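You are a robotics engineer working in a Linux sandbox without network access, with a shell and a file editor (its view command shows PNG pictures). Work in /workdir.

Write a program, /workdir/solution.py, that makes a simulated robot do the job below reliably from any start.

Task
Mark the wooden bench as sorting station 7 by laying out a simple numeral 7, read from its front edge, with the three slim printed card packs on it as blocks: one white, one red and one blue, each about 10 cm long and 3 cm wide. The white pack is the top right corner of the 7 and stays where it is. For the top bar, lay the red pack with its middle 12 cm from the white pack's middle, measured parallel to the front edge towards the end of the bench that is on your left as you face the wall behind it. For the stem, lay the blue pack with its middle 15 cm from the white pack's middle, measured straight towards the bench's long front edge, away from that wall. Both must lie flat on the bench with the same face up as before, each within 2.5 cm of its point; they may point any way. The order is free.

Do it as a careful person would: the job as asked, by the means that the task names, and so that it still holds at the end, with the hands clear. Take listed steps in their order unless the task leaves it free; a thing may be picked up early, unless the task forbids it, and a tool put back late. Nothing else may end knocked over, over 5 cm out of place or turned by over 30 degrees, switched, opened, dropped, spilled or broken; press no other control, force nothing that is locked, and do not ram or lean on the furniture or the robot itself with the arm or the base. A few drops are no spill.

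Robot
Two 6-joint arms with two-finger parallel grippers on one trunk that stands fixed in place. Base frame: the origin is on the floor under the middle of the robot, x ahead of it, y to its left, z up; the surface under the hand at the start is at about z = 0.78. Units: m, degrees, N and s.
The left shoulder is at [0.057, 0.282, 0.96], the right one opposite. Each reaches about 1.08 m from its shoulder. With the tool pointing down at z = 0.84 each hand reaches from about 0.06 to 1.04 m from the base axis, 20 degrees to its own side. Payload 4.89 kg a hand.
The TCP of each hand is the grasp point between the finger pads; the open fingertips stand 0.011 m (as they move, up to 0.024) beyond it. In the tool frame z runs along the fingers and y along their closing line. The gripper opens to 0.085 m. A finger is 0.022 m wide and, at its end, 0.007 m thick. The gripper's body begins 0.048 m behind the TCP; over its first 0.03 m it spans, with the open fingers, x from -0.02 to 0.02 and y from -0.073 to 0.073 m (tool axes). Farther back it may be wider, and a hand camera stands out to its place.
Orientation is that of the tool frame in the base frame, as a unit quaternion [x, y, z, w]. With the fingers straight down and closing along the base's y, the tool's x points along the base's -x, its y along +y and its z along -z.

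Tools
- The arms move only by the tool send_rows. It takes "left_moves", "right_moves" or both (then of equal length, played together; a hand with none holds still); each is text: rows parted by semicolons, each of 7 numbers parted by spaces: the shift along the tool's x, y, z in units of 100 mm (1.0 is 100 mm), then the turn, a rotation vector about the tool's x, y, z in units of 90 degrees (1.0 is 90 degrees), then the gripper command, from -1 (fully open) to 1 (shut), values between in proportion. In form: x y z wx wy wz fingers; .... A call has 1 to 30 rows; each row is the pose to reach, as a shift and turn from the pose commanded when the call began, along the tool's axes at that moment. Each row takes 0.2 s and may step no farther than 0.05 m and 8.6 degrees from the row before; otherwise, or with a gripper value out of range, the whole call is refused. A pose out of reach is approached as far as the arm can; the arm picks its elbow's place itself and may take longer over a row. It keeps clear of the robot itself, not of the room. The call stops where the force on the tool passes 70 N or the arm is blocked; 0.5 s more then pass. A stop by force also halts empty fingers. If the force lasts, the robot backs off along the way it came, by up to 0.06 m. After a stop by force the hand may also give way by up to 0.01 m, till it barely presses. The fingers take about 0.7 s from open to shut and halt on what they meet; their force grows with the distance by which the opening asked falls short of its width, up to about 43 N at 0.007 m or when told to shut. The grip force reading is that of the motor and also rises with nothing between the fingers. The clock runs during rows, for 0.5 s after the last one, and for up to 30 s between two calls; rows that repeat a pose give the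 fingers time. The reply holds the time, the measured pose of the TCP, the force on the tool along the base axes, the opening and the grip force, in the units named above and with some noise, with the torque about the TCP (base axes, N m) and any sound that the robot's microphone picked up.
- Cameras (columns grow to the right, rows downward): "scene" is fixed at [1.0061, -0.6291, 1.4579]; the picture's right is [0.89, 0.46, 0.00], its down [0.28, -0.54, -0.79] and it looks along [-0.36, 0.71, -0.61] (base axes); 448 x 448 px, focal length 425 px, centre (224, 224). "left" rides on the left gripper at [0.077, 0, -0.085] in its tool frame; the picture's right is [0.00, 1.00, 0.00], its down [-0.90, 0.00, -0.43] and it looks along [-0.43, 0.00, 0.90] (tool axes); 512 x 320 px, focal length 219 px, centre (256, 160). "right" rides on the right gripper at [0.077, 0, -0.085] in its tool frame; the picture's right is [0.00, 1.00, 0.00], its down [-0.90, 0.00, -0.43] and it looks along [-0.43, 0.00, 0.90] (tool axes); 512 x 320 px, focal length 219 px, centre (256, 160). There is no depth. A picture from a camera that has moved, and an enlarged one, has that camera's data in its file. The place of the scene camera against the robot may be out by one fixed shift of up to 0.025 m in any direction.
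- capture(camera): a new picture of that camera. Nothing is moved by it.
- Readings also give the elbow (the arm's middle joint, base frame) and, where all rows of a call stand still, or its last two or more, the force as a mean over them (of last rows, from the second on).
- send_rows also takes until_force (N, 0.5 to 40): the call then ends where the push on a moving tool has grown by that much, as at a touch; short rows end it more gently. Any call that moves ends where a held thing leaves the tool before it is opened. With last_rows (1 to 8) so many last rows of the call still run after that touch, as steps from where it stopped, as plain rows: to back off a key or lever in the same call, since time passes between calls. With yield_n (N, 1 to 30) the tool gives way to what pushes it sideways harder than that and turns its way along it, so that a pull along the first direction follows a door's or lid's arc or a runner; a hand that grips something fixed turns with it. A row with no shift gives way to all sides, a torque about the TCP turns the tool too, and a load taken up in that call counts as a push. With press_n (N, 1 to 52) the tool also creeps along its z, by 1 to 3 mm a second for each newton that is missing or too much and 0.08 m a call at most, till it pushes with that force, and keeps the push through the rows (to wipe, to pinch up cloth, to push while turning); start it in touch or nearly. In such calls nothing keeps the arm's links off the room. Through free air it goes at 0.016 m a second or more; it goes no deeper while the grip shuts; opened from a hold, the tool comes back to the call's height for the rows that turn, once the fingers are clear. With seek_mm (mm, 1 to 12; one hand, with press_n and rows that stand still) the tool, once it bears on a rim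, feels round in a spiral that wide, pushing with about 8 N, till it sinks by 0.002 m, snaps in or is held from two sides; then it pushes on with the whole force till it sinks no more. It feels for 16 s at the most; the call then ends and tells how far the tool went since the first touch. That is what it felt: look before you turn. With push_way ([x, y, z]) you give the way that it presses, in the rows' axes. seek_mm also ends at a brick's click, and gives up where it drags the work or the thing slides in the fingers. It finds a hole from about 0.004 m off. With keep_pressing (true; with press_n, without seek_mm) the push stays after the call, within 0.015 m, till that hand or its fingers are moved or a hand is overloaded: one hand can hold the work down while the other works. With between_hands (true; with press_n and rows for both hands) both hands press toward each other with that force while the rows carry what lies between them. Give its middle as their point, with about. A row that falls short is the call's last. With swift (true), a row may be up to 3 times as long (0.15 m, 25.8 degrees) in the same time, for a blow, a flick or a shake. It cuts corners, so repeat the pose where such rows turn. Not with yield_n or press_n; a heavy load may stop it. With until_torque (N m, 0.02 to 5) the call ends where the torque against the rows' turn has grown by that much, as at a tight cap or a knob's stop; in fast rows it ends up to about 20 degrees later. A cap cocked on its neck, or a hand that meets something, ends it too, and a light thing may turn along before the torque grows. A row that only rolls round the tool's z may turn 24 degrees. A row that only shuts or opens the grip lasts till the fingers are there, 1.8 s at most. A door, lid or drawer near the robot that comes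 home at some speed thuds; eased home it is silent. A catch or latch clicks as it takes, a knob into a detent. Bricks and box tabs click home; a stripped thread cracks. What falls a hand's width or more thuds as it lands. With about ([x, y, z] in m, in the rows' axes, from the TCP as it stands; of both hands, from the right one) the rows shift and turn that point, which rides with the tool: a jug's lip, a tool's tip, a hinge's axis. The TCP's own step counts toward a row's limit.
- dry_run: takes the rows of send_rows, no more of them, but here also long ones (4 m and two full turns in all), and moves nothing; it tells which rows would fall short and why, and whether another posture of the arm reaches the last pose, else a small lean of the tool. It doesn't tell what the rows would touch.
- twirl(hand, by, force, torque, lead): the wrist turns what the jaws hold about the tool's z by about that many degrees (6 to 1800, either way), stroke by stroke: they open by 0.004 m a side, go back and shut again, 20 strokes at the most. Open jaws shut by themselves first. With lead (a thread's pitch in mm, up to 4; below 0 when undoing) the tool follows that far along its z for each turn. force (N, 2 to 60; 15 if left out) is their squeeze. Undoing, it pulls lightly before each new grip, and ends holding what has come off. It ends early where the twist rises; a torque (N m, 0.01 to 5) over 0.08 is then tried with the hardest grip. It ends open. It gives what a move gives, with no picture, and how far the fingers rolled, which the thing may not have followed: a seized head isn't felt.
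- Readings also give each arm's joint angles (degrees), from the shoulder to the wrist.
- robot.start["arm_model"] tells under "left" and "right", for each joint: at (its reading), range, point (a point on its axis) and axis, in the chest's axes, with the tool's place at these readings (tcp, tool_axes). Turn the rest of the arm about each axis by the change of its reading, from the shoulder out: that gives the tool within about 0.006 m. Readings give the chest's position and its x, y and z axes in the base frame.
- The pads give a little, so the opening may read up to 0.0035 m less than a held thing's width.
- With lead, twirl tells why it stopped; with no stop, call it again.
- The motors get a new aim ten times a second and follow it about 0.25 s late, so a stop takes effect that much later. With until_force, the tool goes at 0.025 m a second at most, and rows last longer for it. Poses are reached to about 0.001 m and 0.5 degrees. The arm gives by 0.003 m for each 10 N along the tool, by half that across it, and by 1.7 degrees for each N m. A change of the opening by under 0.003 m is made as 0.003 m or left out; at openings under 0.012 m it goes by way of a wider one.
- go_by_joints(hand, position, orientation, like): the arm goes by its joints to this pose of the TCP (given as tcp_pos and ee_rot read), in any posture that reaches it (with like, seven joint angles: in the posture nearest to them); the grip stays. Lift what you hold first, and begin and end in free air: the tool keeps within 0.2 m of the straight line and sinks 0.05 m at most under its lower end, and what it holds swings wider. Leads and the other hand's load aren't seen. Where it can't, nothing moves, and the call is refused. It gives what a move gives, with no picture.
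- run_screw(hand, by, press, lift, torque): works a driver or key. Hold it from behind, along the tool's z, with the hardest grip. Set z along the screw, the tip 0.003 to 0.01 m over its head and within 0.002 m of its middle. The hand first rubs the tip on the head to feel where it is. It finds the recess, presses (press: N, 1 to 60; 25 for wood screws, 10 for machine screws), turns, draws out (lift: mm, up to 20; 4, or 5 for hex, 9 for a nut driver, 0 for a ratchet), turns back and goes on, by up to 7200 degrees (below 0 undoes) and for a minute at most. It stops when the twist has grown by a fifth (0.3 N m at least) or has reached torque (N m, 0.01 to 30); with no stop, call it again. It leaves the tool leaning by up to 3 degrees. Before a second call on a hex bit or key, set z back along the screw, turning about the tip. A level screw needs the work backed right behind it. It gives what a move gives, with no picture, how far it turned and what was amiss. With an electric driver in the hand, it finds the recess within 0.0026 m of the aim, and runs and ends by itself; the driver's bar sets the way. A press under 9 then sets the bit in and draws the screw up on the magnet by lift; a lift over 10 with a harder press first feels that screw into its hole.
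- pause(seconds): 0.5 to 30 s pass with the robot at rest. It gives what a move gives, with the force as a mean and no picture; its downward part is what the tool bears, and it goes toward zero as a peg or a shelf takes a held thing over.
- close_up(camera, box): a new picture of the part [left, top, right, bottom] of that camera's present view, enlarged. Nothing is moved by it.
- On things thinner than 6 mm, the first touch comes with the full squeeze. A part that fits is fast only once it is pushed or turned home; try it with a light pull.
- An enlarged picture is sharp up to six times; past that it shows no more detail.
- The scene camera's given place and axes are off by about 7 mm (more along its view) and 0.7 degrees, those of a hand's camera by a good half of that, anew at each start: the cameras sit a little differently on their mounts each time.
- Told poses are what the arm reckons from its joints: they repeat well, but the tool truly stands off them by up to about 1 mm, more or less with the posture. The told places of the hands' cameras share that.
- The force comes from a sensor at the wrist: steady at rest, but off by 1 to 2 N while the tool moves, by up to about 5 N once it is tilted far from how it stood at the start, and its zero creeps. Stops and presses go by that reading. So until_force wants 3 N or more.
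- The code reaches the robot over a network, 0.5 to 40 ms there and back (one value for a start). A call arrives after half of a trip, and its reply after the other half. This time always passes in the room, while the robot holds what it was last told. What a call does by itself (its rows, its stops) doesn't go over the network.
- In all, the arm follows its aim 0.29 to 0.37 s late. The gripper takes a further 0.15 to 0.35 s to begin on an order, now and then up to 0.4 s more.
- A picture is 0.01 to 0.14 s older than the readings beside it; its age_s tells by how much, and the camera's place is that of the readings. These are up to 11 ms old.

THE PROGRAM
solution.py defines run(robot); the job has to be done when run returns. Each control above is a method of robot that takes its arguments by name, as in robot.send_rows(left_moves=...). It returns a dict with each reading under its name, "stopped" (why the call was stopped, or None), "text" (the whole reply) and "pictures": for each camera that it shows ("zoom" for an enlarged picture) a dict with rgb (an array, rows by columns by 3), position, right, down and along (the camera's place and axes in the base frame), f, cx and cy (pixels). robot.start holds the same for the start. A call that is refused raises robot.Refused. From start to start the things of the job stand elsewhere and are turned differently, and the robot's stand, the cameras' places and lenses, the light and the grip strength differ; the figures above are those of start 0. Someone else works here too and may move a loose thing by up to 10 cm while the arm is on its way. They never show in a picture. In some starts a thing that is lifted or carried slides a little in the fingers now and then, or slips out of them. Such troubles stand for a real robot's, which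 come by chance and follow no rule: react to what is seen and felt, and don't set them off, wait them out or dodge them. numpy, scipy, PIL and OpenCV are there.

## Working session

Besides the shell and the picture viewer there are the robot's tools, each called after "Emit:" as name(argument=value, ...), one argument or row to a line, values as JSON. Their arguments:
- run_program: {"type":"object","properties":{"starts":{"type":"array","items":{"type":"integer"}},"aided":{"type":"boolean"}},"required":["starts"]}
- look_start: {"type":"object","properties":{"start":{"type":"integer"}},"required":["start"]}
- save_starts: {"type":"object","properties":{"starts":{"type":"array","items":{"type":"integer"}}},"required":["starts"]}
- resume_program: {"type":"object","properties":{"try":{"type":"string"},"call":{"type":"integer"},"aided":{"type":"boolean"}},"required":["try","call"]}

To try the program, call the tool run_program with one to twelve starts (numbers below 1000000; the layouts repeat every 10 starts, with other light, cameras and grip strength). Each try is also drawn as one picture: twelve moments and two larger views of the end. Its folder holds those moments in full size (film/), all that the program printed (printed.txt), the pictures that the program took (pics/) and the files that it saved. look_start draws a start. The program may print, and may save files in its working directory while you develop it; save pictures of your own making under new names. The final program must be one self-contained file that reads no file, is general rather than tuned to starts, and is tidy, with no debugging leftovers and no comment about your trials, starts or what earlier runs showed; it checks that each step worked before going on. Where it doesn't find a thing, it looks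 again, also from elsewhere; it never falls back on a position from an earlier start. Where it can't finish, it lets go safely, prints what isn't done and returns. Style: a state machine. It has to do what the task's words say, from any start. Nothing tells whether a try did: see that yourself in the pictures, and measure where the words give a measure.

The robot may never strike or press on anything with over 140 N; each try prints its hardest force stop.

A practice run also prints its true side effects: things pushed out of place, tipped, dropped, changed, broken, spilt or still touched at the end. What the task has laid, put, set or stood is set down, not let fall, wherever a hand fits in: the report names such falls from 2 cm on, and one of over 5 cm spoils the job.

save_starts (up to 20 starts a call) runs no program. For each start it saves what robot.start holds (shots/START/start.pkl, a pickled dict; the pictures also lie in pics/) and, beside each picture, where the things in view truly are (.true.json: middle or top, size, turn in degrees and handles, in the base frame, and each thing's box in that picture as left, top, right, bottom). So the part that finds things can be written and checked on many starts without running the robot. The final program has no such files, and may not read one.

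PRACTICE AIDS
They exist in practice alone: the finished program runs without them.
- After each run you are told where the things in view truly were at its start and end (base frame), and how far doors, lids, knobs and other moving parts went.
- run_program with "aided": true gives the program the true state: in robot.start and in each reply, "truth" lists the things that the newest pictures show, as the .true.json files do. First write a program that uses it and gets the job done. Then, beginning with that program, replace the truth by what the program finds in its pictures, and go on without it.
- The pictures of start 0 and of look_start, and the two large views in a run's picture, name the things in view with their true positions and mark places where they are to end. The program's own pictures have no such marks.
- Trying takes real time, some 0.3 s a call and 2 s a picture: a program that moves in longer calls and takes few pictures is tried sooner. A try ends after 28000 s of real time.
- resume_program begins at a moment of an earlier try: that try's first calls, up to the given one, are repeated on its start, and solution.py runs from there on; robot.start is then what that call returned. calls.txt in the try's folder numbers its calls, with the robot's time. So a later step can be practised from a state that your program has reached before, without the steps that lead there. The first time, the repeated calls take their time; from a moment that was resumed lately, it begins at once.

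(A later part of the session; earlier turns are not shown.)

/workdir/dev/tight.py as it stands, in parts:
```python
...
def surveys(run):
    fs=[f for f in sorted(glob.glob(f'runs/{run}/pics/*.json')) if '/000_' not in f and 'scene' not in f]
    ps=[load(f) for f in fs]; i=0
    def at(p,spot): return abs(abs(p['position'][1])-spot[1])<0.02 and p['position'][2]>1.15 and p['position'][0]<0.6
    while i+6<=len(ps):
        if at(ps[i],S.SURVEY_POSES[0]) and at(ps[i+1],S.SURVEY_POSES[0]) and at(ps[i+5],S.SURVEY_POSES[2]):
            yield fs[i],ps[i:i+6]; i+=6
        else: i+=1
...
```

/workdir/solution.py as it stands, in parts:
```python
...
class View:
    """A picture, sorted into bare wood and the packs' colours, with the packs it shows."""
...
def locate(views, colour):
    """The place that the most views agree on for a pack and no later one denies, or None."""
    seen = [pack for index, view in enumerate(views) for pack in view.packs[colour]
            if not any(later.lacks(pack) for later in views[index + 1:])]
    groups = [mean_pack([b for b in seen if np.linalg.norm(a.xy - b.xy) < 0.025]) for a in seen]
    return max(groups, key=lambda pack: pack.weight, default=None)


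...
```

View /workdir/dev/a.png

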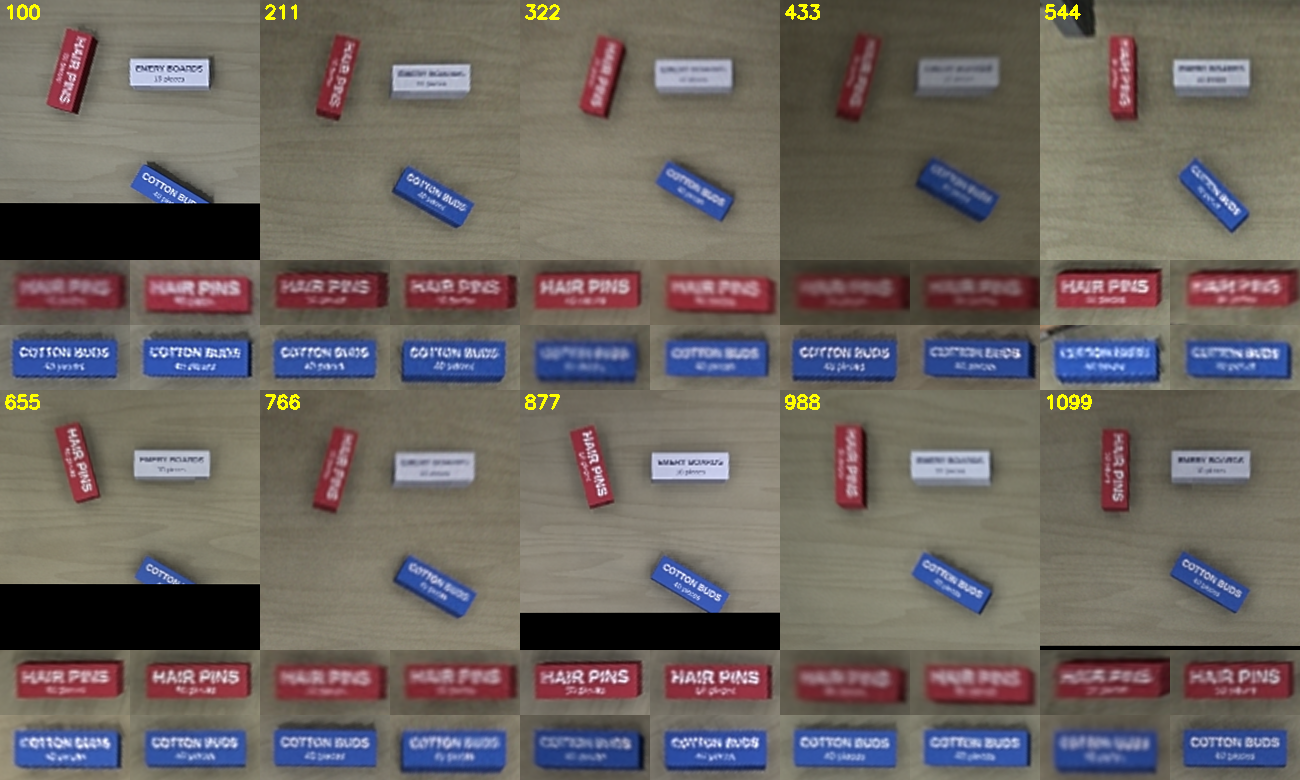

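Emit:
run_program(
  starts=[2002,2012,2003,2013,2004,2014,2024,2009,2019,2029,2000,2001],
)

```text
start 2002: the program ran to its end; ended at 78 s after 56 calls; force stops 0; side effects: none; picture: runs/010_start2002/film.png
truly, at the start (base frame, m): pack of hair pins middle [0.819, 0.343, 0.788], turned -160.0 degrees; sorting bench middle [0.965, 0.0, 0.39], turned -180.0 degrees; pack of cotton buds middle [0.796, -0.551, 0.788], turned -110.0 degrees; pack of emery boards middle [0.957, -0.106, 0.788], turned -90.0 degrees
truly, at the end (base frame, m): pack of hair pins middle [0.958, 0.013, 0.788], turned 165.0 degrees; sorting bench middle [0.965, 0.0, 0.39], turned -180.0 degrees; pack of cotton buds middle [0.814, -0.101, 0.788], turned -121.0 degrees; pack of emery boards middle [0.957, -0.106, 0.788], turned -90.0 degrees; rubber stamp middle [0.9, -0.52, 0.819], turned -90.0 degrees
truly, parts that move: ink pad lid turns from 0 (shut) to 178 (open) degrees: 178 at the start, 178 to 178 on the way, 178 at the end; print key slides from 0 (shut) to 4 (open) mm: -0 at the start, -0 to -0 on the way, -0 at the end
Taking the red pack with the left hand.
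Taking the blue pack with the right hand.
Done: the red pack lies 3 mm from its point.
Done: the blue pack lies 8 mm from its point.

start 2012: the program ran to its end; ended at 110 s after 78 calls; force stops 0; side effects: none; picture: runs/010_start2012/film.png
truly, at the start (base frame, m): pack of hair pins middle [0.819, 0.343, 0.788], turned -160.0 degrees; sorting bench middle [0.965, 0.0, 0.39], turned -180.0 degrees; pack of cotton buds middle [0.796, -0.551, 0.788], turned -110.0 degrees; pack of emery boards middle [0.957, -0.106, 0.788], turned -90.0 degrees; rubber stamp middle [0.9, -0.52, 0.819], turned -90.0 degrees
truly, at the end (base frame, m): pack of hair pins middle [0.958, 0.02, 0.788], turned 165.0 degrees; sorting bench middle [0.965, 0.0, 0.39], turned -180.0 degrees; pack of cotton buds middle [0.806, -0.106, 0.788], turned -120.0 degrees; pack of emery boards middle [0.957, -0.106, 0.788], turned -90.0 degrees; rubber stamp middle [0.9, -0.52, 0.819], turned -90.0 degrees
truly, parts that move: flip lid turns from 0 (shut) to 165 (open) degrees: 0 at the start, 0 to 0 on the way, 0 at the end; flip lid turns from 0 (shut) to 165 (open) degrees: 0 at the start, 0 to 0 on the way, 0 at the end; flip lid turns from 0 (shut) to 165 (open) degrees: 0 at the start, 0 to 0 on the way, 0 at the end; flip lid turns from 0 (shut) to 165 (open) degrees: 0 at the start, 0 to 0 on the way, 0 at the end
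Taking the red pack with the left hand.
A move was stopped: stopped in row 16 (left hand): the held thing left the tool; the commanded pose is now the measured one
The pack slipped out.
Taking the red pack with the left hand.
Taking the blue pack with the right hand.
Done: the red pack lies 4 mm from its point.
Done: the blue pack lies 2 mm from its point.

start 2003: the program ran to its end; ended at 109 s after 78 calls; force stops 0; side effects: none; picture: runs/010_start2003/film.png
truly, at the start (base frame, m): pack of hair pins middle [1.081, 0.348, 0.788], turned -160.0 degrees; sorting bench middle [0.965, 0.1, 0.39], turned 180.0 degrees; pack of cotton buds middle [0.844, -0.29, 0.788], turned -110.0 degrees; pack of emery boards middle [1.048, -0.026, 0.788], turned -90.0 degrees
truly, at the end (base frame, m): pack of hair pins middle [1.049, 0.091, 0.788], turned 165.0 degrees; sorting bench middle [0.965, 0.1, 0.39], turned 180.0 degrees; pack of cotton buds middle [0.9, -0.03, 0.788], turned -150.0 degrees; pack of emery boards middle [1.048, -0.026, 0.788], turned -90.0 degrees; rubber stamp middle [0.9, -0.42, 0.819], turned -90.0 degrees
truly, parts that move: flip lid turns from 0 (shut) to 165 (open) degrees: 0 at the start, 0 to 0 on the way, 0 at the end; flip lid turns from 0 (shut) to 165 (open) degrees: 0 at the start, 0 to 0 on the way, 0 at the end; flip lid turns from 0 (shut) to 165 (open) degrees: 0 at the start, 0 to 0 on the way, 0 at the end; flip lid turns from 0 (shut) to 165 (open) degrees: 0 at the start, 0 to 0 on the way, 0 at the end; kitchen scale tare button slides from 0 (shut) to 2 (open) mm: -0 at the start, -0 to -0 on the way, -0 at the end; flip lid turns from 0 (shut) to 165 (open) degrees: 0 at the start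, 0 to 0 on the way, 0 at the end; flip lid turns from 0 (shut) to 165 (open) degrees: 0 at the start, 0 to 0 on the way, 0 at the end
Taking the red pack with the left hand.
A move was stopped: stopped in row 12 (left hand): the held thing left the tool; the commanded pose is now the measured one
The pack slipped out.
Taking the red pack with the left hand.
Taking the blue pack with the right hand.
Done: the red pack lies 4 mm from its point.
Done: the blue pack lies 3 mm from its point.

start 2013: the program ran to its end; ended at 109 s after 78 calls; force stops 0; side effects: none; picture: runs/010_start2013/film.png
truly, at the start (base frame, m): pack of hair pins middle [1.081, 0.348, 0.788], turned -160.0 degrees; sorting bench middle [0.965, 0.1, 0.39], turned 180.0 degrees; pack of cotton buds middle [0.844, -0.29, 0.788], turned -110.0 degrees; pack of emery boards middle [1.048, -0.026, 0.788], turned -90.0 degrees; rubber stamp middle [0.9, -0.42, 0.819], turned -90.0 degrees
truly, at the end (base frame, m): pack of hair pins middle [1.048, 0.089, 0.788], turned 165.0 degrees; sorting bench middle [0.965, 0.1, 0.39], turned 180.0 degrees; pack of cotton buds middle [0.896, -0.027, 0.788], turned -135.0 degrees; pack of emery boards middle [1.048, -0.026, 0.788], turned -90.0 degrees; rubber stamp middle [0.9, -0.42, 0.819], turned -90.0 degrees
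truly, parts that move: flip lid turns from 0 (shut) to 165 (open) degrees: 0 at the start, 0 to 0 on the way, 0 at the end; flip lid turns from 0 (shut) to 165 (open) degrees: 0 at the start, 0 to 0 on the way, 0 at the end; flip lid turns from 0 (shut) to 165 (open) degrees: 0 at the start, 0 to 0 on the way, 0 at the end; kitchen scale tare button slides from 0 (shut) to 2 (open) mm: -0 at the start, -0 to -0 on the way, -0 at the end; flip lid turns from 0 (shut) to 165 (open) degrees: 0 at the start, 0 to 0 on the way, 0 at the end; flip lid turns from 0 (shut) to 165 (open) degrees: 0 at the start, 0 to 0 on the way, 0 at the end; flip lid turns from 0 (shut) to 165 (open) degrees: 0 at the start, 0 to 0 on the way, 0 at the end
Taking the red pack with the left hand.
A move was stopped: stopped in row 9 (left hand): the held thing left the tool; the commanded pose is now the measured one
The pack slipped out.
Taking the red pack with the left hand.
Taking the blue pack with the right hand.
Done: the red pack lies 4 mm from its point.
Done: the blue pack lies 2 mm from its point.

start 2004: the program ran to its end; ended at 164 s after 121 calls; force stops 0; side effects: none; picture: runs/010_start2004/film.png
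truly, at the start (base frame, m): pack of hair pins middle [0.83, 0.44, 0.788], turned -160.0 degrees; sorting bench middle [0.965, 0.05, 0.39], turned 180.0 degrees; pack of cotton buds middle [0.84, -0.5, 0.788], turned -110.0 degrees; pack of emery boards middle [1.074, 0.257, 0.788], turned -90.0 degrees; rubber stamp middle [0.9, -0.47, 0.819], turned -90.0 degrees
truly, at the end (base frame, m): pack of hair pins middle [1.077, 0.373, 0.788], turned 180.0 degrees; sorting bench middle [0.965, 0.05, 0.39], turned 180.0 degrees; pack of cotton buds middle [0.934, 0.253, 0.788], turned -150.0 degrees; pack of emery boards middle [1.074, 0.257, 0.788], turned -90.0 degrees; rubber stamp middle [0.9, -0.47, 0.819], turned -90.0 degrees
truly, parts that move: flip lid turns from 0 (shut) to 165 (open) degrees: 0 at the start, 0 to 0 on the way, 0 at the end; flip lid turns from 0 (shut) to 165 (open) degrees: 0 at the start, 0 to 0 on the way, 0 at the end; ticket printer switch slides from 0 (shut) to 14 (open) mm: 0 at the start, 0 to 0 on the way, 0 at the end; price checker switch slides from 0 (shut) to 14 (open) mm: 0 at the start, 0 to 0 on the way, 0 at the end; ink pad lid turns from 0 (shut) to 178 (open) degrees: 178 at the start, 178 to 178 on the way, 178 at the end; print key slides from 0 (shut) to 4 (open) mm: -0 at the start, -0 to -0 on the way, -0 at the end
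Taking the red pack with the left hand.
Taking the blue pack with the right hand.
Taking the blue pack with the left hand.
A move was stopped: stopped in row 4 (left hand): the held thing left the tool; the commanded pose is now the measured one
The pack slipped out.
Taking the blue pack with the left hand.
Done: the red pack lies 7 mm from its point.
Done: the blue pack lies 10 mm from its point.

start 2014: the program ran to its end; ended at 131 s after 100 calls; force stops 0; side effects: none; picture: runs/010_start2014/film.png
truly, at the start (base frame, m): pack of hair pins middle [0.83, 0.44, 0.788], turned -160.0 degrees; sorting bench middle [0.965, 0.05, 0.39], turned 180.0 degrees; pack of cotton buds middle [0.84, -0.5, 0.788], turned -110.0 degrees; pack of emery boards middle [1.074, 0.257, 0.788], turned -90.0 degrees
truly, at the end (base frame, m): pack of hair pins middle [1.075, 0.377, 0.788], turned 180.0 degrees; sorting bench middle [0.965, 0.05, 0.39], turned 180.0 degrees; pack of cotton buds middle [0.922, 0.254, 0.788], turned -135.0 degrees; pack of emery boards middle [1.074, 0.257, 0.788], turned -90.0 degrees; rubber stamp middle [0.9, -0.47, 0.819], turned -90.0 degrees
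truly, parts that move: flip lid turns from 0 (shut) to 165 (open) degrees: 0 at the start, 0 to 0 on the way, 0 at the end; ink pad lid turns from 0 (shut) to 178 (open) degrees: 178 at the start, 178 to 178 on the way, 178 at the end; ticket printer switch slides from 0 (shut) to 14 (open) mm: 0 at the start, 0 to 0 on the way, 0 at the end; price checker switch slides from 0 (shut) to 14 (open) mm: 0 at the start, 0 to 0 on the way, 0 at the end; print key slides from 0 (shut) to 4 (open) mm: -0 at the start, -0 to -0 on the way, -0 at the end
Taking the red pack with the left hand.
Taking the blue pack with the right hand.
Taking the blue pack with the left hand.
Done: the red pack lies 2 mm from its point.
Done: the blue pack lies 2 mm from its point.

start 2024: the program ran to its end; ended at 129 s after 100 calls; force stops 0; side effects: none; picture: runs/010_start2024/film.png
truly, at the start (base frame, m): pack of hair pins middle [0.83, 0.44, 0.788], turned -160.0 degrees; sorting bench middle [0.965, 0.05, 0.39], turned 180.0 degrees; pack of cotton buds middle [0.84, -0.5, 0.788], turned -110.0 degrees; pack of emery boards middle [1.074, 0.257, 0.788], turned -90.0 degrees; rubber stamp middle [0.9, -0.47, 0.819], turned -90.0 degrees
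truly, at the end (base frame, m): pack of hair pins middle [1.076, 0.378, 0.788], turned -180.0 degrees; sorting bench middle [0.965, 0.05, 0.39], turned 180.0 degrees; pack of cotton buds middle [0.926, 0.255, 0.788], turned -135.0 degrees; pack of emery boards middle [1.074, 0.257, 0.788], turned -90.0 degrees; rubber stamp middle [0.9, -0.47, 0.819], turned -90.0 degrees
truly, parts that move: flip lid turns from 0 (shut) to 165 (open) degrees: 0 at the start, 0 to 0 on the way, 0 at the end; ticket printer switch slides from 0 (shut) to 14 (open) mm: 0 at the start, 0 to 0 on the way, 0 at the end; price checker switch slides from 0 (shut) to 14 (open) mm: 0 at the start, 0 to 0 on the way, 0 at the end; flip lid turns from 0 (shut) to 165 (open) degrees: -0 at the start, -0 to -0 on the way, -0 at the end; flip lid turns from 0 (shut) to 165 (open) degrees: -0 at the start, -0 to -0 on the way, -0 at the end; ink pad lid turns from 0 (shut) to 178 (open) degrees: 178 at the start, 178 to 178 on the way, 178 at the end; print key slides from 0 (shut) to 4 (open) mm: -0 at the start, -0 to -0 on the way, -0 at the end
Taking the red pack with the left hand.
Taking the blue pack with the right hand.
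Taking the blue pack with the left hand.
Done: the red pack lies 2 mm from its point.
Done: the blue pack lies 2 mm from its point.

start 2009: the program ran to its end; ended at 99 s after 71 calls; force stops 0; side effects: none; picture: runs/010_start2009/film.png
truly, at the start (base frame, m): pack of hair pins middle [1.084, 0.52, 0.788], turned -160.0 degrees; sorting bench middle [0.965, 0.1, 0.39], turned 180.0 degrees; pack of cotton buds middle [0.93, -0.216, 0.788], turned -110.0 degrees; pack of emery boards middle [0.917, 0.162, 0.788], turned -90.0 degrees
truly, at the end (base frame, m): pack of hair pins middle [0.921, 0.278, 0.788], turned -180.0 degrees; sorting bench middle [0.965, 0.1, 0.39], turned 180.0 degrees; pack of cotton buds middle [0.771, 0.159, 0.788], turned -120.0 degrees; pack of emery boards middle [0.917, 0.162, 0.788], turned -90.0 degrees; rubber stamp middle [0.9, -0.42, 0.819], turned -90.0 degrees
truly, parts that move: kitchen scale tare button slides from 0 (shut) to 2 (open) mm: -0 at the start, -0 to -0 on the way, -0 at the end; flip lid turns from 0 (shut) to 165 (open) degrees: 0 at the start, 0 to 0 on the way, 0 at the end; flip lid turns from 0 (shut) to 165 (open) degrees: 0 at the start, 0 to 0 on the way, 0 at the end; flip lid turns from 0 (shut) to 165 (open) degrees: 0 at the start, 0 to 0 on the way, 0 at the end
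Taking the red pack with the left hand.
The red pack is not where it was.
Taking the red pack with the left hand.
Taking the blue pack with the right hand.
Done: the red pack lies 3 mm from its point.
Done: the blue pack lies 5 mm from its point.

start 2019: the program ran to its end; ended at 99 s after 71 calls; force stops 0; side effects: none; picture: runs/010_start2019/film.png
truly, at the start (base frame, m): pack of hair pins middle [1.084, 0.52, 0.788], turned -160.0 degrees; sorting bench middle [0.965, 0.1, 0.39], turned 180.0 degrees; pack of cotton buds middle [0.93, -0.216, 0.788], turned -110.0 degrees; pack of emery boards middle [0.917, 0.162, 0.788], turned -90.0 degrees
truly, at the end (base frame, m): pack of hair pins middle [0.917, 0.277, 0.788], turned 180.0 degrees; sorting bench middle [0.965, 0.1, 0.39], turned 180.0 degrees; pack of cotton buds middle [0.774, 0.164, 0.788], turned -120.0 degrees; pack of emery boards middle [0.917, 0.162, 0.788], turned -90.0 degrees; rubber stamp middle [0.9, -0.42, 0.819], turned -90.0 degrees
truly, parts that move: kitchen scale tare button slides from 0 (shut) to 2 (open) mm: -0 at the start, -0 to -0 on the way, -0 at the end; flip lid turns from 0 (shut) to 165 (open) degrees: 0 at the start, 0 to 0 on the way, 0 at the end; flip lid turns from 0 (shut) to 165 (open) degrees: 0 at the start, 0 to 0 on the way, 0 at the end; flip lid turns from 0 (shut) to 165 (open) degrees: 0 at the start, 0 to 0 on the way, -0 at the end; flip lid turns from 0 (shut) to 165 (open) degrees: 0 at the start, 0 to 0 on the way, 0 at the end; flip lid turns from 0 (shut) to 165 (open) degrees: 0 at the start, 0 to 0 on the way, 0 at the end; flip lid turns from 0 (shut) to 165 (open) degrees: -0 at the start, -0 to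 -0 on the way, -0 at the end; flip lid turns from 0 (shut) to 165 (open) degrees: -0 at the start, -0 to -0 on the way, -0 at the end
Taking the red pack with the left hand.
The red pack is not where it was.
Taking the red pack with the left hand.
Taking the blue pack with the right hand.
Done: the red pack lies 4 mm from its point.
Done: the blue pack lies 6 mm from its point.

start 2029: the program ran to its end; ended at 83 s after 56 calls; force stops 0; side effects: none; picture: runs/010_start2029/film.png
truly, at the start (base frame, m): pack of hair pins middle [1.084, 0.52, 0.788], turned -160.0 degrees; sorting bench middle [0.965, 0.1, 0.39], turned 180.0 degrees; pack of cotton buds middle [0.93, -0.216, 0.788], turned -110.0 degrees; pack of emery boards middle [0.917, 0.162, 0.788], turned -90.0 degrees
truly, at the end (base frame, m): pack of hair pins middle [0.915, 0.286, 0.788], turned 180.0 degrees; sorting bench middle [0.965, 0.1, 0.39], turned 180.0 degrees; pack of cotton buds middle [0.766, 0.162, 0.788], turned -120.0 degrees; pack of emery boards middle [0.917, 0.162, 0.788], turned -90.0 degrees; rubber stamp middle [0.9, -0.42, 0.819], turned -90.0 degrees
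truly, parts that move: kitchen scale tare button slides from 0 (shut) to 2 (open) mm: -0 at the start, -0 to -0 on the way, -0 at the end; flip lid turns from 0 (shut) to 165 (open) degrees: 0 at the start, 0 to 0 on the way, 0 at the end; flip lid turns from 0 (shut) to 165 (open) degrees: 0 at the start, 0 to 0 on the way, 0 at the end; flip lid turns from 0 (shut) to 165 (open) degrees: 0 at the start, 0 to 0 on the way, 0 at the end
Taking the red pack with the left hand.
Taking the blue pack with the right hand.
Done: the red pack lies 6 mm from its point.
Done: the blue pack lies 4 mm from its point.

start 2000: the program ran to its end; ended at 78 s after 56 calls; force stops 0; side effects: none; picture: runs/010_start2000/film.png
truly, at the start (base frame, m): pack of hair pins middle [0.96, 0.337, 0.788], turned -160.0 degrees; sorting bench middle [0.965, 0.1, 0.39], turned 180.0 degrees; pack of cotton buds middle [0.661, -0.2, 0.788], turned -110.0 degrees; pack of emery boards middle [0.854, -0.09, 0.788], turned -90.0 degrees; rubber stamp middle [0.9, -0.42, 0.819], turned -90.0 degrees
truly, at the end (base frame, m): pack of hair pins middle [0.856, 0.034, 0.788], turned 165.0 degrees; sorting bench middle [0.965, 0.1, 0.39], turned 180.0 degrees; pack of cotton buds middle [0.704, -0.089, 0.788], turned -120.0 degrees; pack of emery boards middle [0.854, -0.09, 0.788], turned -90.0 degrees; rubber stamp middle [0.9, -0.42, 0.819], turned -90.0 degrees
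truly, parts that move: flip lid turns from 0 (shut) to 165 (open) degrees: 0 at the start, 0 to 0 on the way, 0 at the end
Taking the red pack with the left hand.
Taking the blue pack with the right hand.
Done: the red pack lies 6 mm from its point.
Done: the blue pack lies 1 mm from its point.

start 2001: the program ran to its end; ended at 95 s after 71 calls; force stops 0; side effects: none; picture: runs/010_start2001/film.png
truly, at the start (base frame, m): pack of hair pins middle [0.995, 0.374, 0.788], turned -160.0 degrees; sorting bench middle [0.965, 0.05, 0.39], turned 180.0 degrees; pack of cotton buds middle [0.667, -0.24, 0.788], turned -110.0 degrees; pack of emery boards middle [0.983, 0.023, 0.788], turned -90.0 degrees; rubber stamp middle [0.9, -0.47, 0.819], turned -90.0 degrees
truly, at the end (base frame, m): pack of hair pins middle [0.983, 0.144, 0.788], turned 180.0 degrees; sorting bench middle [0.965, 0.05, 0.39], turned 180.0 degrees; pack of cotton buds middle [0.832, 0.025, 0.788], turned -121.0 degrees; pack of emery boards middle [0.983, 0.023, 0.788], turned -90.0 degrees; rubber stamp middle [0.9, -0.47, 0.819], turned -90.0 degrees
truly, parts that move: flip lid turns from 0 (shut) to 165 (open) degrees: 0 at the start, 0 to 0 on the way, 0 at the end; flip lid turns from 0 (shut) to 165 (open) degrees: 0 at the start, 0 to 0 on the way, 0 at the end; flip lid turns from 0 (shut) to 165 (open) degrees: 0 at the start, 0 to 0 on the way, 0 at the end; flip lid turns from 0 (shut) to 165 (open) degrees: 0 at the start, 0 to 0 on the way, 0 at the end; kitchen scale tare button slides from 0 (shut) to 2 (open) mm: -0 at the start, -0 to -0 on the way, -0 at the end; flip lid turns from 0 (shut) to 165 (open) degrees: 0 at the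 start, 0 to 0 on the way, 0 at the end
Taking the red pack with the left hand.
The red pack is not where it was.
Taking the red pack with the left hand.
Taking the blue pack with the right hand.
Done: the red pack lies 1 mm from its point.
Done: the blue pack lies 2 mm from its point.
```

```bash
cd /workdir && python3 dev/ends.py runs/010_start{2002,2012,2003,2013,2004,2014,2024,2009,2019,2029,2000,2001} && python3 - <<'EOF'
import sys; sys.path.insert(0,'dev')
from tight import *
slips=runs=0
for d in sorted(glob.glob('runs/009_*')+glob.glob('runs/010_*')):
    t=open(d+'/printed.txt').read(); n=t.count('slipped out'); slips+=n; runs+=n>0
    rounds=t.split('Taking the ')[1:]
    other=[l for l in t.splitlines() if not any(k in l for k in ('Taking','slipped','not where','Done:','left the tool'))]
    if other: print(d,other)
    if 'not where' in t:
        sv=list(surveys(d[5:]))
        for i,r in enumerate(rounds):
            if 'not where' in r:
                c=r.split()[0]
                a,b=(S.locate([S.View(p,0.78) for p in sv[k][1]],c).xy for k in (i,i+1))
                print(d,c,'moved %.0f mm'%(1000*np.linalg.norm(a-b)))
print('slips',slips,'in',runs,'tries')
EOF
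grep -c "DEV" solution.py; grep -n "open(\|pickle\|truth" solution.py; wc -l solution.py
```

```text
runs/009_start100 blue moved 57 mm
runs/009_start544 red moved 51 mm
runs/009_start766 red moved 56 mm
runs/009_start988 red moved 81 mm
runs/010_start2001 red moved 57 mm
runs/010_start2009 red moved 63 mm
runs/010_start2019 red moved 81 mm
slips 11 in 8 tries
0
904 solution.py
```

View /workdir/dev/a.png

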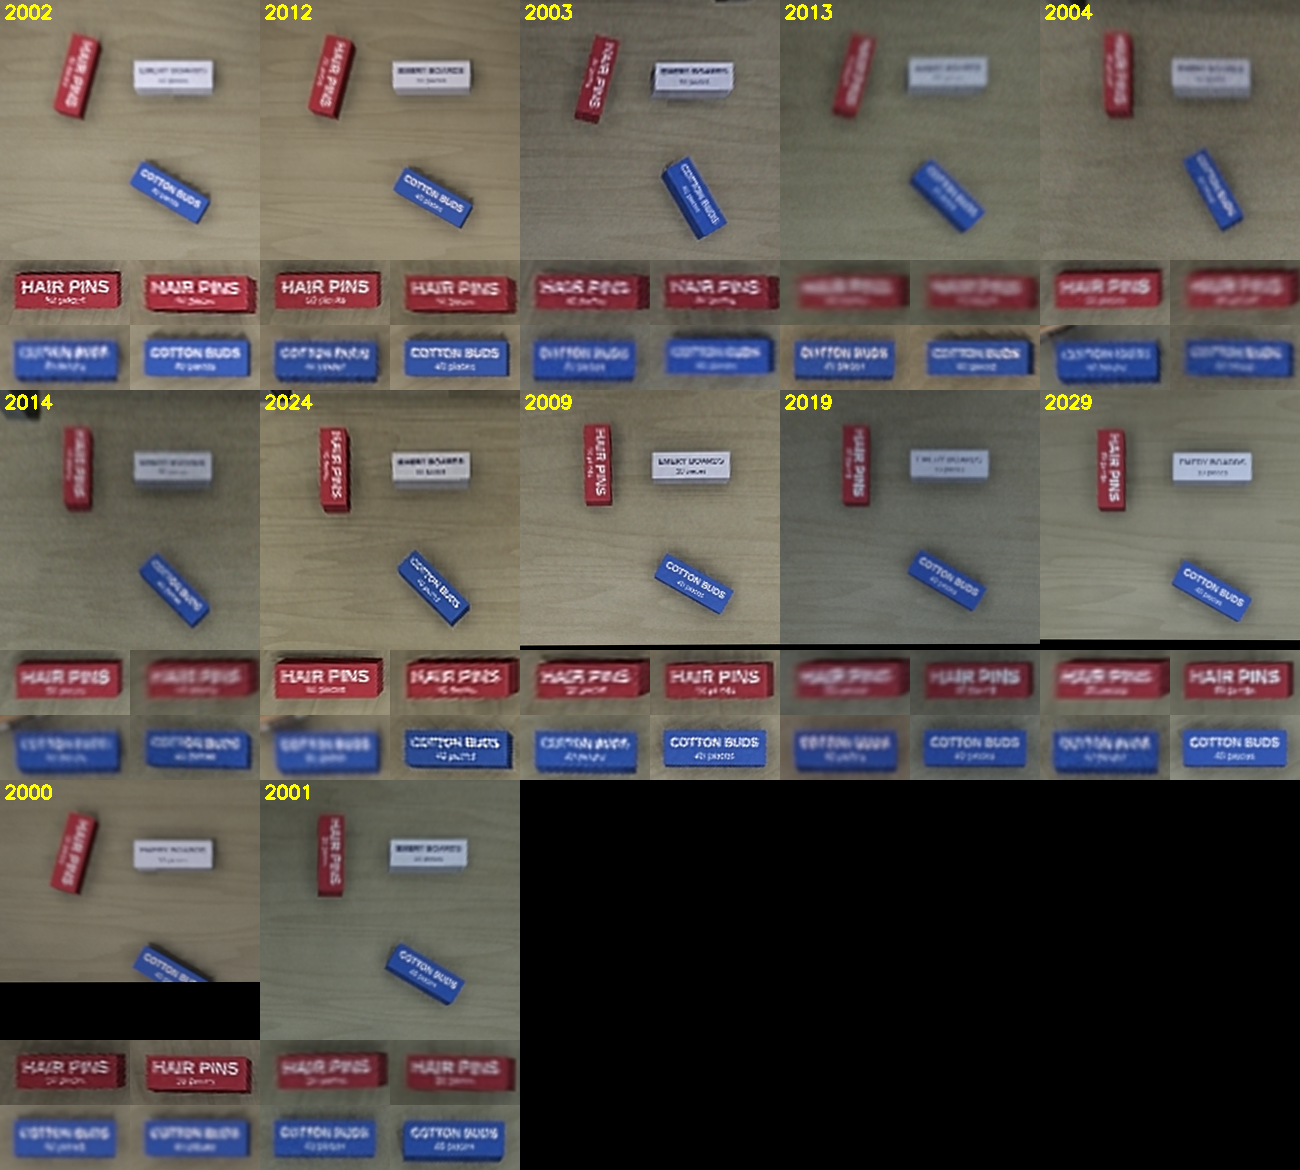

